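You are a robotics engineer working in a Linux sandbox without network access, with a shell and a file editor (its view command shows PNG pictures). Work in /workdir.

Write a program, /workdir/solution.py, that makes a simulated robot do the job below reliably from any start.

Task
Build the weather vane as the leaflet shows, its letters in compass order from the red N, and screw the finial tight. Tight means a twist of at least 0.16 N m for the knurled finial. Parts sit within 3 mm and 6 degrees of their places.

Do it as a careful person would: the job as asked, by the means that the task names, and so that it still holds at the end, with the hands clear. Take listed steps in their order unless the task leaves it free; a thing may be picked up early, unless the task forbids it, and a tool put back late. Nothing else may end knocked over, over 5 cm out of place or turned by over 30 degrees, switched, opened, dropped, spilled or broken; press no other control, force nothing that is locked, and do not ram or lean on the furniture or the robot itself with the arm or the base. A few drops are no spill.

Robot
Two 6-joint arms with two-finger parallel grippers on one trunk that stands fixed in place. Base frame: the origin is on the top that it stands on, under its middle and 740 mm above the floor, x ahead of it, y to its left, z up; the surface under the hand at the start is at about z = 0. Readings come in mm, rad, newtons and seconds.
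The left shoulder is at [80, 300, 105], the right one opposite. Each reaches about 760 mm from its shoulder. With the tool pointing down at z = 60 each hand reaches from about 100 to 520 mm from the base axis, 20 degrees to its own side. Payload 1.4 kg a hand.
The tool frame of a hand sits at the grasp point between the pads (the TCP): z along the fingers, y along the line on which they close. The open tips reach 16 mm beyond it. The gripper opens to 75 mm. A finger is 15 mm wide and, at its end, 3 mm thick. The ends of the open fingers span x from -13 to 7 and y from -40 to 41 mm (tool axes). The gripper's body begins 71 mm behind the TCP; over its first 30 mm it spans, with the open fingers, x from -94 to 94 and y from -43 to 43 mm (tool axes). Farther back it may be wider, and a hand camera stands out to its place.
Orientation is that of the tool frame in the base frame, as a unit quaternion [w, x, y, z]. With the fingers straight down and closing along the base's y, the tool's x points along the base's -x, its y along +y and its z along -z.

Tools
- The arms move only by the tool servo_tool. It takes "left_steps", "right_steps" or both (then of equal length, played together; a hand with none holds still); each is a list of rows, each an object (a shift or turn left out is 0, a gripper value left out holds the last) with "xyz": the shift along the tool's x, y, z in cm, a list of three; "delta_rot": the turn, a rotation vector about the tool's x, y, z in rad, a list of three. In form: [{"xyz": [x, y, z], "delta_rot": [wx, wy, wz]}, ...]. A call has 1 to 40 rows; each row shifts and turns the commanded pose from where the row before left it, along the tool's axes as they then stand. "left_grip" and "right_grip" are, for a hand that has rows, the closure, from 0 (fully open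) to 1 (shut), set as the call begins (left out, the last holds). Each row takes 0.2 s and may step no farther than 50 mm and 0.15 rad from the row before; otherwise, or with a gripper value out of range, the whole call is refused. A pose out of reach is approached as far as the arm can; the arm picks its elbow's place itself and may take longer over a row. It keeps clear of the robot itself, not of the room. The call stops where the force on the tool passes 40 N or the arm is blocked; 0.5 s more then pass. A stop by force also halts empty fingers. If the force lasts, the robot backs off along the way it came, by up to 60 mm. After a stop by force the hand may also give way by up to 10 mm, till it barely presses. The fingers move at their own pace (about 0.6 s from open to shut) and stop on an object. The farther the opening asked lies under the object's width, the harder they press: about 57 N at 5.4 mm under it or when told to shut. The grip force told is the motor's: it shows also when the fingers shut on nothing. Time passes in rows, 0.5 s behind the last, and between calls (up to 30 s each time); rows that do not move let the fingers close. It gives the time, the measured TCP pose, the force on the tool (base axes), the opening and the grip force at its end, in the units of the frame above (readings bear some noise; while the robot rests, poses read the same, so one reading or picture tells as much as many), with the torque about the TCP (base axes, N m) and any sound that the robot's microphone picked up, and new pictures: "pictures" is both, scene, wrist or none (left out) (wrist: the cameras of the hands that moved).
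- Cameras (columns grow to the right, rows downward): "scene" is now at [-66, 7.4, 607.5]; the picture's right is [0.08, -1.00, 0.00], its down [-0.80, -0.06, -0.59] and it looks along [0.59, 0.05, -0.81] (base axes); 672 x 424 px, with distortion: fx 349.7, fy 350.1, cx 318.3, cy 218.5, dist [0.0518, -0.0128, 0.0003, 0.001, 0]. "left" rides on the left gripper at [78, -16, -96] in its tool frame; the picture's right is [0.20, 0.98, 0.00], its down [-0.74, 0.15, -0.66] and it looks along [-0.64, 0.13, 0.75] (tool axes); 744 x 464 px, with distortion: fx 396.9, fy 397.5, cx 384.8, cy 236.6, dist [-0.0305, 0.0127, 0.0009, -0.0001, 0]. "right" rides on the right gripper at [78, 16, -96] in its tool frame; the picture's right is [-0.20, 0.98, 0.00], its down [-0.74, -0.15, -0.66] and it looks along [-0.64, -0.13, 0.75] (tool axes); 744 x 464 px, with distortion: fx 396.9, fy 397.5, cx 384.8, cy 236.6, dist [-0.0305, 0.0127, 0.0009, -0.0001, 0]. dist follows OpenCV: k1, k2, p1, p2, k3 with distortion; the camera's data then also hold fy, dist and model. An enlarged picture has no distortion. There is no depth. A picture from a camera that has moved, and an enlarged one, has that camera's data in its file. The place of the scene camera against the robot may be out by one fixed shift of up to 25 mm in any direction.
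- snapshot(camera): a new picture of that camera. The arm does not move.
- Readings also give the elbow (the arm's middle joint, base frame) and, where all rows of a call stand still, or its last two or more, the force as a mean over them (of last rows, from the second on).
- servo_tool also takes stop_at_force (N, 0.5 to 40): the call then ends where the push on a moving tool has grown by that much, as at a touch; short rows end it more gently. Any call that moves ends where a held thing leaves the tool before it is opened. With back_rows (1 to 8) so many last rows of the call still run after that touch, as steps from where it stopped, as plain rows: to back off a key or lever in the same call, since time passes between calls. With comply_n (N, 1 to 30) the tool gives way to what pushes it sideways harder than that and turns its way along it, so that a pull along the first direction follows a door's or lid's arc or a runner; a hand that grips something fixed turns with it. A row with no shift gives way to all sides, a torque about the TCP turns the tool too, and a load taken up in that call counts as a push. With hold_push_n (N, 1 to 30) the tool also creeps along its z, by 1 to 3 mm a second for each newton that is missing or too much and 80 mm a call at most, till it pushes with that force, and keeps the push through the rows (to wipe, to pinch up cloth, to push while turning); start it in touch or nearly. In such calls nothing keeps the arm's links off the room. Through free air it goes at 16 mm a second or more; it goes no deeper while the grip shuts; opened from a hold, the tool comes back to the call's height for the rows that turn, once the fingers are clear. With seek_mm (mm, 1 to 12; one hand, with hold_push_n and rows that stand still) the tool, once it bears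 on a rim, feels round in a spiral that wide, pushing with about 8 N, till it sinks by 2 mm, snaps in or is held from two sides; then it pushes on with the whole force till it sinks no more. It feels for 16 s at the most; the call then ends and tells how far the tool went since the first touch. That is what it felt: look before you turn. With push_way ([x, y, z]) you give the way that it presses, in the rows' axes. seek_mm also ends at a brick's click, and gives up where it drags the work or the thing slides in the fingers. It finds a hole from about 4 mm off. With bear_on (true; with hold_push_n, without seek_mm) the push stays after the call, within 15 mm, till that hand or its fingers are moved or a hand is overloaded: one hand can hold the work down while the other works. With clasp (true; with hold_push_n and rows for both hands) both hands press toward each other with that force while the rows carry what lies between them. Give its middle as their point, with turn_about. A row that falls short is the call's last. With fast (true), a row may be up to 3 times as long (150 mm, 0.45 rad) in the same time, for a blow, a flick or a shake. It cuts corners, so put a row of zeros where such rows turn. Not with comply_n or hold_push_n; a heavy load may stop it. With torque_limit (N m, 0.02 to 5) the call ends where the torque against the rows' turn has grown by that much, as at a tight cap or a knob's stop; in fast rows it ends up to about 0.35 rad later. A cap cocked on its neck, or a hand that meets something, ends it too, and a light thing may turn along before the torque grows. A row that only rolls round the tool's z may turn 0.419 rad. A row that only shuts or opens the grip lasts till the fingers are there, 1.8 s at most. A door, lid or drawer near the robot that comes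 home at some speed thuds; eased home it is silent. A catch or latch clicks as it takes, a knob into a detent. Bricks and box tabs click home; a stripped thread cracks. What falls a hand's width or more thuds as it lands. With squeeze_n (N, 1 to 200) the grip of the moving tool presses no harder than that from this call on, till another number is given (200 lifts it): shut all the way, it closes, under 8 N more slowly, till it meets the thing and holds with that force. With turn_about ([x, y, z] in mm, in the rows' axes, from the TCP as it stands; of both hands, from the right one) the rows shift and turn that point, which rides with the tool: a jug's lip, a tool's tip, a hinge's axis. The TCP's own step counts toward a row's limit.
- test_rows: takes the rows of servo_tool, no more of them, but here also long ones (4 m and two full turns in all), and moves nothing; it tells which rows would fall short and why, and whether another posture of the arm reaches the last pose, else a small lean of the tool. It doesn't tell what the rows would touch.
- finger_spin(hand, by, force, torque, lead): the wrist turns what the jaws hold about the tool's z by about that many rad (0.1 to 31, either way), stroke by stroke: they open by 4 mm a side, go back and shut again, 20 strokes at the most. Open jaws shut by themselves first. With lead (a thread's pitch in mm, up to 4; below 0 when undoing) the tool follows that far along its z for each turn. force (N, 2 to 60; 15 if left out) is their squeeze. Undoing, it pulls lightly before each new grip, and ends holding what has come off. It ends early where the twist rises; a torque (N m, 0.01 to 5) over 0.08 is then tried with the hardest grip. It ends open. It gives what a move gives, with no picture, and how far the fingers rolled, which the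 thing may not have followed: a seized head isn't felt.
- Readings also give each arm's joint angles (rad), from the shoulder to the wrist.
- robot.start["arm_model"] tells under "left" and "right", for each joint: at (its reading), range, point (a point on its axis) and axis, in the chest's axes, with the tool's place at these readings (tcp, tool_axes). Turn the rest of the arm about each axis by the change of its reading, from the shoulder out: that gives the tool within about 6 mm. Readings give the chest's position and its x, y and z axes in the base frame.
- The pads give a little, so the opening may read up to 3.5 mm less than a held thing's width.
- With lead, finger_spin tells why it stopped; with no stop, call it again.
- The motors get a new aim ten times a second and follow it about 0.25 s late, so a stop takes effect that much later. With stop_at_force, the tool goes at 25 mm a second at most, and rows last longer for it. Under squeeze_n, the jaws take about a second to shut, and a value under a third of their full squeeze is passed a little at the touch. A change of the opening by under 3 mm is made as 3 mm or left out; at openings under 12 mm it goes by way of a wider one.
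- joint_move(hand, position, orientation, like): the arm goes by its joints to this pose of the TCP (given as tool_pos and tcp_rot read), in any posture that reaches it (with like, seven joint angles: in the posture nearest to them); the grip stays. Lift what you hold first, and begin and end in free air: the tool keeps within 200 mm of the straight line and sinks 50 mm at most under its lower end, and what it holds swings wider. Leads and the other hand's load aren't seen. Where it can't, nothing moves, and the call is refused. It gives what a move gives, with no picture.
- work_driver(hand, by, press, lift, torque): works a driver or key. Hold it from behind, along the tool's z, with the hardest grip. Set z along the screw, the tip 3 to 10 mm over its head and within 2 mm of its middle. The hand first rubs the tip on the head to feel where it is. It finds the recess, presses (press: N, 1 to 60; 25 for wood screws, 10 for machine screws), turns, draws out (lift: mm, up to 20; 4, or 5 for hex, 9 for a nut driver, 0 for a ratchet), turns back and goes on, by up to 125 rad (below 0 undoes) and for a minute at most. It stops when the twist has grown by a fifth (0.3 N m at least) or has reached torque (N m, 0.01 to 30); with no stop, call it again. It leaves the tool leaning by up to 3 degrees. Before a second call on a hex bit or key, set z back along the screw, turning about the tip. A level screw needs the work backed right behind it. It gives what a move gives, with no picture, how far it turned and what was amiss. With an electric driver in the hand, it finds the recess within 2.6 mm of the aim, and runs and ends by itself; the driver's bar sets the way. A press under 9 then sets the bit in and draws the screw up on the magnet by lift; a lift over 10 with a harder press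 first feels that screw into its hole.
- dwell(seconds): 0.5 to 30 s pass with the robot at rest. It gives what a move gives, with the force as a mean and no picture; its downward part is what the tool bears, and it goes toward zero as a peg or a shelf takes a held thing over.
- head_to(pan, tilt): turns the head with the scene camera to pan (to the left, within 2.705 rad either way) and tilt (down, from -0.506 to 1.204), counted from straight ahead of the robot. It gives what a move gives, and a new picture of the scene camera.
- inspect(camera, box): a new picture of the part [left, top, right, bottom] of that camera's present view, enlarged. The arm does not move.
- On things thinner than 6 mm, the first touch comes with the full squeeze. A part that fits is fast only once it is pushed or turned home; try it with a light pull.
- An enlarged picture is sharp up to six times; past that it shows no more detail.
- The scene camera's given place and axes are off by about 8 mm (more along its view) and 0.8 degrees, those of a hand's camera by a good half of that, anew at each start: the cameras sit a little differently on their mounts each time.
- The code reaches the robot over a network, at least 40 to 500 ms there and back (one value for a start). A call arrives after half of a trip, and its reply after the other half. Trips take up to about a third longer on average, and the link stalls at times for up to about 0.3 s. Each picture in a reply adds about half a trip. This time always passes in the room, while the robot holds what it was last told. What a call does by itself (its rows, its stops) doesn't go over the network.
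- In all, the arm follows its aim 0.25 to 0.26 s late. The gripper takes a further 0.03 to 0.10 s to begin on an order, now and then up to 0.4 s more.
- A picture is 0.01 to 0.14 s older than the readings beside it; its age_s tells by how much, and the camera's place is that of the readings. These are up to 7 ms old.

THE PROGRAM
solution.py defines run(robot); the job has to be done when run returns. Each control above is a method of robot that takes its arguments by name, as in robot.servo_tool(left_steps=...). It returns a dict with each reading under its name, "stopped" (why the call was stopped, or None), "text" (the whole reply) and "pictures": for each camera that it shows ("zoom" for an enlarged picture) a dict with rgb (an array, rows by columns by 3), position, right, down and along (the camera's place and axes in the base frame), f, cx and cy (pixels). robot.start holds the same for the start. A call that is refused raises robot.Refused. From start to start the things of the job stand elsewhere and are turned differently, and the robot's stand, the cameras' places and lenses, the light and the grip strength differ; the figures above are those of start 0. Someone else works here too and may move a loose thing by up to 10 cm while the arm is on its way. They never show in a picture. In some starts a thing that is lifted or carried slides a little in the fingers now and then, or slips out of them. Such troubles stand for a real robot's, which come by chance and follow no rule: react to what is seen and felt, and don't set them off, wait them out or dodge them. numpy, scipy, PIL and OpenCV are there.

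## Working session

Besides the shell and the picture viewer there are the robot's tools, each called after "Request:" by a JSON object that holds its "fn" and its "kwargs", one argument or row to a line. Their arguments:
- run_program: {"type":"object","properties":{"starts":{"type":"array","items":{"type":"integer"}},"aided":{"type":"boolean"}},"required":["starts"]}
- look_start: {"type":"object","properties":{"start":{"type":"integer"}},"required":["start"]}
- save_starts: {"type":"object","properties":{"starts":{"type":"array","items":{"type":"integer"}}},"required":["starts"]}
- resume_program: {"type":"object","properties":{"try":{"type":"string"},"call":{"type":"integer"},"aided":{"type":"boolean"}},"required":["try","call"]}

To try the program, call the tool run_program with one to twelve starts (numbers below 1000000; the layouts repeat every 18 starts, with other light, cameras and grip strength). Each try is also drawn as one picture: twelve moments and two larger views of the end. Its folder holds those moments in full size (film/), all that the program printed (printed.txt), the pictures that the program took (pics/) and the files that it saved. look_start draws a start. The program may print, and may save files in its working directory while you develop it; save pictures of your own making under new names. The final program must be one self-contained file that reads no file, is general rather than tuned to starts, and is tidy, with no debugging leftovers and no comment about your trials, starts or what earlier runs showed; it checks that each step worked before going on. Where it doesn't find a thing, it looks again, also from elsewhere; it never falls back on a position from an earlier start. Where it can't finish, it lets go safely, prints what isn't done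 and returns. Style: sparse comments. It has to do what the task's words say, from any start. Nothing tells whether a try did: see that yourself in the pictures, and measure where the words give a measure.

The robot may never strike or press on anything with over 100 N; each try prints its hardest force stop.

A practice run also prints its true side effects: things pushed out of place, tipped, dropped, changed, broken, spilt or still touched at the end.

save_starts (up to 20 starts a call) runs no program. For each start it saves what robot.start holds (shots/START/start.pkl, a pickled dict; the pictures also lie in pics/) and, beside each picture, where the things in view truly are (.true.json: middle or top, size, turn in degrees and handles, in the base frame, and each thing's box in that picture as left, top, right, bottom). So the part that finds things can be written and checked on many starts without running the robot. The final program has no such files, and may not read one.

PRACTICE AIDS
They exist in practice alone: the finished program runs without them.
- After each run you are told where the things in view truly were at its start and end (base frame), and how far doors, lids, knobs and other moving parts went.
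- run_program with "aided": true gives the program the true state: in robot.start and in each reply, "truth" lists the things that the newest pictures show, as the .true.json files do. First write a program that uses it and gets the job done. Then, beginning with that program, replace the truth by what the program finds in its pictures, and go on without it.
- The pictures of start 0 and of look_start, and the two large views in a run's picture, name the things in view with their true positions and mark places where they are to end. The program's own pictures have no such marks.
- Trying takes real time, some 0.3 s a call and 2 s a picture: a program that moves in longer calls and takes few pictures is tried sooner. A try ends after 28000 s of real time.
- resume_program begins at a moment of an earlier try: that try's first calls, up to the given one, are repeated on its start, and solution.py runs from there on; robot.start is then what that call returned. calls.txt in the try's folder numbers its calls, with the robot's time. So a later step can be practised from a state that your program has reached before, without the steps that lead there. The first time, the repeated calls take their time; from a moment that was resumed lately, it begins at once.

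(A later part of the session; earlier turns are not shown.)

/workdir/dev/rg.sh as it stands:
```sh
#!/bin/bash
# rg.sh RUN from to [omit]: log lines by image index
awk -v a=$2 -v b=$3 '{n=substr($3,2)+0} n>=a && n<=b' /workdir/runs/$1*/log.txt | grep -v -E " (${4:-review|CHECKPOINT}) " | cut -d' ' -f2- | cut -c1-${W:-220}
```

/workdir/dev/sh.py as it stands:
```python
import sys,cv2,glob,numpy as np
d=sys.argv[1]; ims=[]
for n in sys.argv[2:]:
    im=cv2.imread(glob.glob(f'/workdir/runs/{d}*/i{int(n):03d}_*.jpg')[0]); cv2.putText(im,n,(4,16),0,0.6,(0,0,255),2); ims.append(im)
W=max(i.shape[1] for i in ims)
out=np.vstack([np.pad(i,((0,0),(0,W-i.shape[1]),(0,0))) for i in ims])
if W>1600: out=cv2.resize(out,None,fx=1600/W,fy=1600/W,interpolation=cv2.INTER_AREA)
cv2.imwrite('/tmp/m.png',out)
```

```bash
cd /workdir && W=250 dev/rg.sh 029_start44 636 660 'review|CHECKPOINT' | cut -c1-260
```

```text
c1275 i636 finial 8.36 [289.2 96.2 0.01] [0.15 0.16 0.27]
c1279 i636 measure ((finial (0.00/0 0.79/179 0.13/51)) (boss (0.00/0 0.00/0 0.00/0)) (brass  (0.81/56 0.99/53 0.34/76)) (foot (0.00/0 0.61/23 0.11/23))) ([-0.9 0.75 0.02 1.22] [-0.44 0.19 -0.22 1.37] [0.74 0.24 0 0] [0.12 -0.17 -0.74 0.31])
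c1279 i637 finial 7.62 [290 96.5 0.01] [0.19 0.16 0.29]
c1280 i637 gripped 26.3 (-0.02 -0.07 -0.02) (0.2 2.9 -0.7)
c1281 i637 stroke 15 (0.06 0.01 0.11) (-3.3 2.6 -0.3) [22.7 28.5 3.31 3.44 57.2 50] None
c1284 i637 gripped 27.4 (-0.08 0.06 -0.09) (1 3.5 0.3)
c1285 i637 stroke 15 (0.01 0.12 0.11) (-4.2 1.9 0.4) [20.2 18 7.41 4.23 35.5 46.5] None
c1288 i637 gripped 27 (-0.1 0.07 -0.09) (2.2 4.2 0.3)
c1289 i637 stroke 15 (0.04 -0.02 0.12) (-4.6 1.9 -0.9) [25.9 11.6 14.8 -4.76 46.8 47.1] None
c1292 i637 gripped 27 (-0.11 0.04 -0.08) (2.5 2.7 -0.8)
c1293 i637 stroke 15 (-0.03 0.06 0.14) (-3.6 2.5 0.5) [23.2 15.7 11.8 0.67 37.4 44.3] None
c1298 i637 measure ((finial (0.00/0 0.79/180 0.08/30)) (boss (0.00/0 0.00/0 0.00/0)) (brass  (0.84/56 1.00/54 0.37/79)) (foot (0.00/0 0.58/19 0.00/19))) ([-0.73 0.07 0.41 0.23] [0.2 0.02 0.18 0.6] [0.53 0.06 0 0] [0.05 -0.03 0.39 0.23])
c1298 i638 finial 6.76 [290.5 96.5 0.01] [0.19 0.16 0.25]
c1299 i638 gripped 27 (-0.08 0 -0.04) (0.2 3.8 -0.4)
c1300 i638 stroke 15 (0.05 0.05 0.15) (-3.5 1.9 -0.4) [23.7 18.7 4.34 4.04 38.7 46.2] None
c1303 i638 gripped 27.4 (-0.06 0.05 -0.04) (1 3.9 -0.3)
c1304 i638 stroke 15 (0.03 0.04 0.11) (-4 1.8 0.1) [22.4 17.3 1.43 8.47 33 44.8] None
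c1307 i638 gripped 27.4 (-0.07 0.08 -0.02) (1.7 3 0.3)
c1308 i638 stroke 15 (0.09 0.03 0.1) (-3.7 0.2 0.3) [20 11.5 7.15 1.44 28.3 37.2] None
c1311 i638 gripped 27 (-0.06 0 -0.02) (0.8 2 0.7)
c1312 i638 stroke 15 (0.02 0.02 0.13) (-3.4 0.8 -0.5) [19.9 12.1 5.67 1.76 28.3 36.4] None
c1317 i638 measure ((finial (0.00/0 0.77/180 0.05/29)) (boss (0.00/0 0.00/0 0.00/0)) (brass  (0.88/56 1.00/59 0.37/81)) (foot (0.00/0 0.53/19 0.00/13))) ([0.35 0.88 -0.88 0.41] [-0.04 0 -0.15 0.52] [0.43 0.18 0 0] [0.06 -0.06 -0.24 0.17])
c1317 i639 finial 5.27 [290.9 96.7 0.01] [0.19 0.15 0.23]
c1318 i639 gripped 27 (-0.09 0 0.01) (0.4 2.3 -0.7)
c1319 i639 stroke 15 (0.05 0.05 0.12) (-4 0.4 -0.1) [21.6 17.3 -2.35 13 29.1 47.4] None
c1322 i639 gripped 27 (-0.09 -0.02 -0.06) (2.1 2 0.2)
c1323 i639 stroke 15 (0.03 0.06 0.09) (-3.4 0.1 -0.3) [22.4 14 5.04 5 28.5 42] None
c1326 i639 gripped 27 (-0.09 0.06 -0.1) (2 3.8 -0.2)
c1327 i639 stroke 15 (0.01 0.08 0.14) (-3.7 -0.5 -0.3) [17.3 16.6 -1.17 10.2 20 41] None
c1330 i639 gripped 27 (-0.07 0.03 -0.05) (1 3.7 0)
c1331 i639 stroke 15 (0.01 0 0.15) (-4.2 -0.2 0) [18.4 9.37 7.39 2.87 20.6 39.4] None
c1336 i639 measure ((finial (0.00/0 0.83/180 0.00/31)) (boss (0.00/0 0.00/0 0.00/0)) (brass  (0.93/56 0.98/58 0.36/84)) (foot (0.00/0 0.52/15 0.00/15))) ([-0.62 -0.42 0.49 0.58] [0.39 -0.11 0.04 0.15] [0.46 0.39 0 0] [-0 -0.1 0.63 0.3])
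c1336 i640 finial 4.65 [291.4 97.1 0.01] [0.19 0.16 0.31]
c1337 i640 gripped 27 (-0.1 -0.03 -0.07) (0.4 2.2 -0.2)
c1338 i640 stroke 15 (0.07 0.05 0.14) (-3.4 0.9 1) [20.2 12.9 5.31 2.89 24.5 43.5] None
c1341 i640 gripped 27 (-0.06 0.03 -0.04) (0.4 1.4 0)
c1342 i640 stroke 15 (0.01 0.04 0.13) (-4.2 -0.5 -0.5) [19.6 13.8 -0.2 7.92 21.7 40] None
c1345 i640 gripped 27 (-0.07 0.04 -0.05) (0.2 2.9 0.3)
c1346 i640 stroke 15 (0.03 0.08 0.11) (-3.2 -0.8 0.1) [17.9 9.38 5 3.75 16.8 35.1] None
c1349 i640 gripped 27 (-0.14 0.02 -0.07) (1.1 2.4 -0.9)
c1350 i640 stroke 15 (0.06 0.06 0.13) (-4.8 0.3 0.3) [19.2 11 1.28 8.9 16.5 39.5] None
c1355 i640 measure ((finial (0.00/0 0.82/180 0.00/44)) (boss (0.00/0 0.00/0 0.00/0)) (brass  (0.98/56 0.96/59 0.32/89)) (foot (0.00/0 0.55/15 0.00/12))) ([-0.62 0.64 0.02 0.7] [0.46 -0.21 -0.37 0.58] [0.28 0.07 0 0] [-0.05 -0.03 -0.01 0.45])
c1355 i641 finial 3.39 [291.6 97.2 0.01] [0.19 0.16 0.29]
c1356 i641 gripped 27 (-0.15 0.01 -0.05) (0.9 3.5 0.9)
c1357 i641 stroke 15 (0.02 0.05 0.07) (-4.3 -1.3 0.4) [21.8 14.5 -1.95 12.9 18.3 41.4] None
c1360 i641 gripped 27 (-0.14 0.01 -0.12) (0.8 3.5 -0.1)
c1361 i641 stroke 15 (0.09 -0.02 0.13) (-4.7 -2.2 0.5) [14.5 5.7 3.13 4.74 2.02 26.7] None
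c1364 i641 gripped 27 (-0.1 0 -0.06) (0 1.2 0.1)
c1365 i641 stroke 15 (0.01 0.03 0.09) (-3.4 -1.7 1.2) [19.2 6.63 4.61 4.9 7.38 32.5] None
c1368 i641 gripped 27 (-0.11 0 -0.07) (1.5 3.7 0.6)
c1369 i641 stroke 15 (0.04 -0.01 0.09) (-3.5 -1.8 0.2) [18.8 3.1 6.03 2.37 8.28 31.4] None
c1374 i641 measure ((finial (0.00/0 0.83/174 0.00/33)) (boss (0.00/0 0.00/0 0.00/0)) (brass  (0.96/56 0.98/64 0.30/89)) (foot (0.00/0 0.35/11 0.00/7))) ([0.24 -0.39 0.08 0.3] [0.37 -0.18 -0.16 0.33] [0.03 -0.03 0 0] [-0.03 -0.05 -0.15 0.32])
c1374 i642 finial 1.99 [291.7 97.1 0.01] [0.19 0.16 0.29]
c1375 i642 gripped 27 (-0.06 0.01 -0.05) (1.4 3 -0.7)
c1376 i642 stroke 15 (0.08 -0.03 0.14) (-3.8 -2 0.2) [17 7.25 1.66 4.09 9.29 29.3] None
c1379 i642 gripped 27 (-0.15 -0.02 -0.06) (0.2 2.9 0.2)
c1380 i642 stroke 15 (0.01 -0.07 0.08) (-4.2 -1.1 0.9) [14.6 -1.63 6.94 -2.64 -1.91 17.8] None
c1383 i642 gripped 27 (-0.14 0.07 -0.07) (1.7 1.9 0.4)
c1384 i642 stroke 15 (0.02 0.06 0.1) (-4.5 -1.4 -0.2) [17.2 5.93 0.67 11.6 -3.58 29.6] None
c1387 i642 gripped 27 (-0.14 -0.01 -0.07) (1 2 0.8)
c1388 i642 stroke 15 (0.02 -0.06 0.27) (-4.6 -3 0) [20.8 2.67 2.13 9.84 -3.29 30.2] None
c1393 i642 measure ((finial (0.00/0 0.83/168 0.00/41)) (boss (0.00/0 0.00/0 0.00/0)) (brass  (0.96/56 0.98/63 0.28/93)) (foot (0.00/0 0.33/8 0.00/7))) ([0.16 -0.29 -0.39 0.33] [0.11 -0.09 -0.21 0.53] [-0.36 0.2 -0 0] [-0.03 -0.05 0.18 0.35])
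c1393 i643 finial 0.92 [291.3 97.3 0.01] [0.19 0.17 0.26]
c1394 i643 gripped 27.4 (-0.12 -0.01 0) (1.6 1.6 0.3)
c1395 i643 stroke 15 (0.02 -0.05 0.14) (-4.9 -3.4 -0.5) [21.4 5.17 1.62 10.3 -5.98 30.9] None
c1398 i643 gripped 27 (-0.1 0.02 -0.01) (-0.4 3.5 0.1)
c1399 i643 stroke 15 (0.06 -0.24 0.13) (-6.4 -4.1 0.5) [23.4 6.23 -2.77 6.05 -18 24.6] None
c1404 i643 measure ((finial (0.00/0 0.73/169 0.00/51)) (boss (0.00/0 0.00/0 0.00/0)) (brass  (0.83/56 0.87/59 0.28/92)) (foot (0.00/0 0.22/8 0.00/10))) ([0.55 0.93 1.07 0.76] [-0.11 -0.14 0.28 0.94] [-1.02 1.71 -0 0] [-0.06 0.01 1.27 0.35])
c1404 i644 finial 1.56 [290.3 99.1 0.01] [0.2 0.18 0.27]
c1405 i644 gripped 27 (-0.15 0 -0.12) (1.3 2.7 -0.2)
c1406 i644 stroke 15 (0.08 -0.05 0.17) (-6.1 -4.4 -5.1) [25 9.23 -5.31 -3.82 -41.7 34.6] None
c1409 i644 gripped 27.4 (-0.09 0.03 -0.1) (0.6 4 -0.5)
c1410 i644 STOP stopped in row 27 (left hand): the held thing left the tool; the commanded pose is now the measured one [-0.38 -0.23 1.65 1.16 0.78 0.9] [-0.4 -0.24 1.64 1.18 0.88 0.87] (-0.02 -0.23 0.14)
c1414 i644 gripped 24.4 (-0.09 -0.08 -0.03) (0.1 4 -0.5)
c1415 i644 STOP stopped in row 10 (left hand): the held thing left the tool; the commanded pose is now the measured one [-0.38 -0.23 1.65 1.16 0.78 0.9] [-0.94 -0.41 1.8 0.87 -0.42 -0.43] (-0.05 -0.04 -0.03)
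c1419 i644 gripped 24.8 (-0.14 -0.05 -0.06) (-0.2 4.5 0.7)
c1420 i644 STOP stopped in row 15 (left hand): the held thing left the tool; the commanded pose is now the measured one [-0.38 -0.23 1.65 1.16 0.78 0.9] [-0.76 -0.5 1.88 0.76 0.02 -0.07] (0.08 -0.22 0.12)
c1426 i644 measure ((finial (0.00/0 0.21/180 0.00/1)) (boss (0.00/0 0.00/0 0.00/0)) (brass  (0.19/52 0.06/79 0.35/90)) (foot (0.00/0 0.00/0 0.00/0))) ([-2.79 -3.96 -0.44 3.73] [-0.28 -0.01 0.69 0.56] [0.72 1.35 -0 0] [-0.03 0.17 -0.45 0.26])
c1426 i645 TROUBLE the finial is not seen on the mast
c1428 i645 STOP None [1.78 0.06 1.18 1.26 0.02 0.01] [-1.06 -0.29 1.53 1.47 -0.87 -1.19] (-0.02 0.12 -0.1)
c1429 i645 TROUBLE the left arm did not get where it was sent: None
c1444 i645 turn four-way hub -37.9 441.4 -127.9
c1444 i645 turn three-way hub -37.9 365 -48.3
c1444 i645 turn fish pointer -37.9 281.3 -18.7
c1444 i646 STROKES right 9.67 90 108
c1444 i646 post left 0 
c1446 i646 locate right 0.78 7 5 [0.98 0.7]
c1448 i647 measure ((finial (0.77/146 0.80/172)) (foot (0.00/0 0.00/0))) ([-0.54 0.64 -0.03 1.35] [-0.04 -0.25 -0.15 1.2] [-0.07 -0.44 -0 0])
c1451 i648 measure ((finial (0.69/84 0.87/170)) (foot (0.00/0 0.00/0))) ([0.29 0.44 -1.42 0.19] [-0.04 -0.01 0.01 0.54] [-0.06 -0.02 0 0])
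c1454 i649 measure ((finial (0.71/88 0.81/173)) (foot (0.00/0 0.00/0))) ([-0.65 0.08 0.29 0.26] [0.02 0.02 0.03 0.3] [0.03 0.03 0 0])
c1457 i650 measure ((finial (0.72/87 0.82/176)) (foot (0.00/0 0.00/0))) ([0.32 -0.6 -0.08 0.56] [-0.01 0 -0 0.78] [-0.03 0.01 -0 0])
c1457 i651 pick miss [-1.31 -0.56 -0.71]
c1461 i651 measure ((finial (0.00/0 0.82/187)) (boss (0.00/0 0.00/0)) (brass  (0.92/62 0.98/76)) (foot (0.93/2 1.00/5))) ([-0.9 0.92 -0.51 0.52] [0.1 0.12 -0 0] [0.02 -0.01 0.07 0.11])
c1461 i652 finial 0.26 [260.1 109.6 0] [0.16 0.19 0.21]
c1464 i652 measure ((finial (0.00/0 0.75/183)) (boss (0.00/0 0.00/0)) (brass  (0.92/57 0.98/70)) (foot (0.98/2 0.00/0))) ([-2.14 2.98 0.38 0.76] [0.12 -0.02 -0 0] [0.03 -0.06 -0.02 0.27])
c1464 i653 finial 0.24 [260.2 109.6 0] [0.19 0.18 0.32]
c1467 i653 measure ((finial (0.00/0 0.80/179)) (boss (0.00/0 0.00/0)) (brass  (0.00/0 0.97/70)) (foot (1.00/2 0.00/0))) ([0.48 1.97 0.58 0.59] [0.11 -0.53 -0 0] [-0.01 -0.05 -0.09 0.23])
c1467 i654 finial 0.15 [260.3 109 0] [0.2 0.17 0.31]
c1470 i654 measure ((finial (0.79/48 0.74/179)) (boss (0.00/0 0.00/0)) (brass  (0.94/65 0.97/74)) (foot (0.99/2 0.00/0))) ([-2.01 1.19 -0.01 1.03] [-0.08 0.47 -0 0] [0.01 -0.11 0.03 0.35])
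c1470 i655 finial 0.18 [260.2 109.5 -0] [0.15 0.15 0.22]
c1471 i655 gripped 27.4 (0.05 -0.24 -0.25) (-7.2 -3.5 0)
c1472 i655 STOP stopped in row 9 (right hand): the torque grew by the amount asked; the commanded pose is now the measured one [1.3 0.41 0.92 1.28 0.69 0.87] [0.94 0.18 1.29 0.88 -0.53 -0.4] (0 0.15 -0.1)
c1477 i655 measure ((finial (0.86/43 0.75/181)) (boss (0.00/0 0.00/0)) (brass  (0.96/65 0.98/71)) (foot (0.97/2 0.00/0))) ([-0.3 0.01 0.49 0.19] [-0.08 -0.02 -0 0] [0.01 -0.12 -0.11 0.33])
c1477 i656 finial 0.07 [260.1 109.5 -0] [0.15 0.14 0.23]
c1478 i656 gripped 27.4 (0.11 -0.22 -0.22) (-7 -3.5 -0.2)
c1479 i656 STOP stopped in row 9 (right hand): the torque grew by the amount asked; the commanded pose is now the measured one [1.05 0.09 1.41 0.75 -0.19 -0.08] [0.95 0.18 1.3 0.87 -0.5 -0.38] (0.03 0.05 -0.05)
c1484 i656 measure ((finial (0.81/40 0.76/181)) (boss (0.00/0 0.00/0)) (brass  (0.95/65 0.98/73)) (foot (0.99/2 0.26/5))) ([-0.05 -0.12 -0.41 0.2] [0.08 0.04 -0 0] [0.05 -0.11 0.28 0.22])
c1484 i657 finial 0.36 [260.2 109.5 -0] [0.15 0.15 0.22]
c1485 i657 gripped 27.4 (-0.01 -0.17 -0.12) (-3 -1.9 0.1)
c1486 i657 stroke 36 (-0.08 0.07 0.33) (4.1 2.3 2.2) [12.3 -20.2 13.4 -8.83 22.7 35.2] None
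c1490 i657 measure ((finial (0.86/42 0.73/181)) (boss (0.00/0 0.00/0)) (brass  (0.94/65 0.98/71)) (foot (0.96/2 0.00/0))) ([0.23 -0.03 -0.09 0.25] [-0.11 -0.04 -0 0] [-0.02 -0.13 -0.46 0.32])
c1490 i658 finial -0.1 [260.1 109.5 -0] [0.15 0.14 0.23]
c1491 i658 gripped 27 (0.02 -0.12 -0.06) (-3.6 -2.1 0.2)
c1492 i658 STOP stopped in row 12 (right hand): the torque grew by the amount asked; the commanded pose is now the measured one [1.05 0.09 1.41 0.75 -0.19 -0.08] [0.98 0.14 1.34 0.82 -0.38 -0.26] (0.02 -0.01 -0.17)
c1509 i658 turn four-way hub 1.05 402.3 -145.4
c1509 i658 turn three-way hub 1.05 348.9 -58.3
c1509 i658 turn fish pointer -1.24 237 -19
c1509 i659 END None 2411.3
```

```bash
cd /workdir && python dev/sh.py 029_start44 642 && W=300 dev/rg.sh 029_start44 622 635 | grep -v -E "stroke|gripped"
```

```text
c1238 i622 measure ((finial (0.63/62 0.81/177 0.69/108)) (foot (0.00/0 0.86/28 0.73/34)) (brass  (0.94/56 0.93/33 0.86/36))) ([-2.2 1.39 0.42 0.33] [0.62 -0.01 -0.6 0.35] [-0.03 -0.07 -0 0] [0.1 -0.05 -0.08 0.27])
c1238 i623 off [1.19 -0.62 -0.58] [-0.98 -0.54 0.31] [0.17 0.19 0.13]
c1242 i623 measure ((finial (0.67/62 0.80/176 0.72/109)) (foot (0.00/0 1.00/10 0.64/23)) (brass  (0.94/56 0.97/40 0.84/42))) ([0.02 -0.13 0.05 0.1] [-0.33 -0.3 0.06 0.17] [-0.07 -0 -0 0] [0.19 0.22 0.08 0.95])
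c1242 i624 measure ((finial (0.68/63 0.78/179 0.70/109)) (foot (0.00/0 0.99/10 0.67/23)) (brass  (0.94/56 0.96/40 0.84/43))) ([-0.02 -0.17 0.05 0.16] [-1.08 -0.17 0.12 0.37] [-0.04 0.01 -0 0] [0.11 0.21 0.17 0.79])
c1242 i625 measure ((finial (0.69/62 0.81/176 0.68/109)) (foot (0.00/0 0.99/10 0.67/23)) (brass  (0.94/56 0.96/40 0.86/43))) ([-0 -0.16 0.06 0.16] [-1.05 -0.03 0.14 0.33] [-0.03 0.02 -0 0] [0.13 0.22 0.14 0.84])
c1242 i626 off [0.09 0.12 -3.31] [0.61 -0.24 0.06] [0.19 0.19 0.17]
c1248 i626 measure ((finial (0.00/0 0.87/213 0.76/149)) (foot (0.00/0 0.34/17 0.63/25))) ([-0.02 3.58 3.07 1.91] [-0.41 -0.57 2.12 0.44] [0 -0.13 1.53 1.76] [0.03 -0.1 -0 0])
c1248 i627 seated finial 0.83 [-0.13 0.03 1.53] [-0.24 1.05 -1.39]
c1248 i627 STROKES left 9.18 90 366
c1248 i627 post right 14 6.35
c1250 i627 locate right 0.65 12 9 [5.73 1.67]
c1252 i628 measure ((foot (0.84/43 0.66/27))) ([-1.13 0.43 0.22 1.58] [0.34 -0.22 0 0])
c1254 i629 locate left 0.71 6 5 [5.47 1.09]
c1256 i630 measure ((finial (0.00/0 0.81/166)) (foot (0.00/0 0.87/20))) ([4.47 0.25 0.37 2.02] [-0.14 -0 -0.58 0.34] [-0.02 -0 -0 0])
c1259 i631 measure ((finial (0.00/0 0.84/174)) (foot (0.00/0 0.39/9))) ([-0.71 -1.44 -1.16 0.15] [0.01 0.06 0.05 0.46] [0.03 0.06 0 0])
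c1262 i632 measure ((finial (0.00/0 0.88/171)) (foot (0.00/0 0.52/7))) ([-0.17 0.18 -0.07 0.04] [-0.01 0.06 0.01 1.01] [0.01 -0.01 0 0])
c1262 i633 pick miss [-0.32 0.25 -0.49]
c1267 i633 measure ((finial (0.00/0 0.67/180 0.22/126)) (boss (0.00/0 0.00/0 0.00/0)) (brass  (0.79/56 0.79/35 0.07/78)) (foot (0.00/0 0.52/23 0.59/27))) ([-4.76 1.66 0.56 0.72] [0.28 0.12 -0.48 1.89] [-1.63 -0.4 -0 0] [-0.16 -0.11 -0.13 0.79])
c1267 i634 finial 8.06 [290.3 96.5 0.01] [0.18 0.15 0.26]
c1271 i634 measure ((finial (0.57/33 0.75/185 0.33/186)) (boss (0.00/0 0.00/0 0.00/0)) (brass  (0.85/56 0.92/77 0.26/76)) (foot (0.00/0 0.45/22 0.29/27))) ([-3.93 1.93 -1.36 1.67] [0.35 0.32 -0.1 1.11] [-0.62 -0.13 -0 0] [-0.19 -0.03 0.25 0.57])
c1271 i635 finial 8.31 [289.7 96.4 0.01] [0.17 0.15 0.24]
c1275 i635 measure ((finial (0.42/80 0.66/181 0.26/201)) (boss (0.00/0 0.00/0 0.00/0)) (brass  (0.81/56 0.38/51 0.37/75)) (foot (0.39/3 0.74/23 0.42/27))) ([-1.39 -0.26 2.73 1] [-0.4 -0.06 0.06 0.42] [-0.51 -0.14 -0 0] [-0.03 0.03 0.06 0.46])
```

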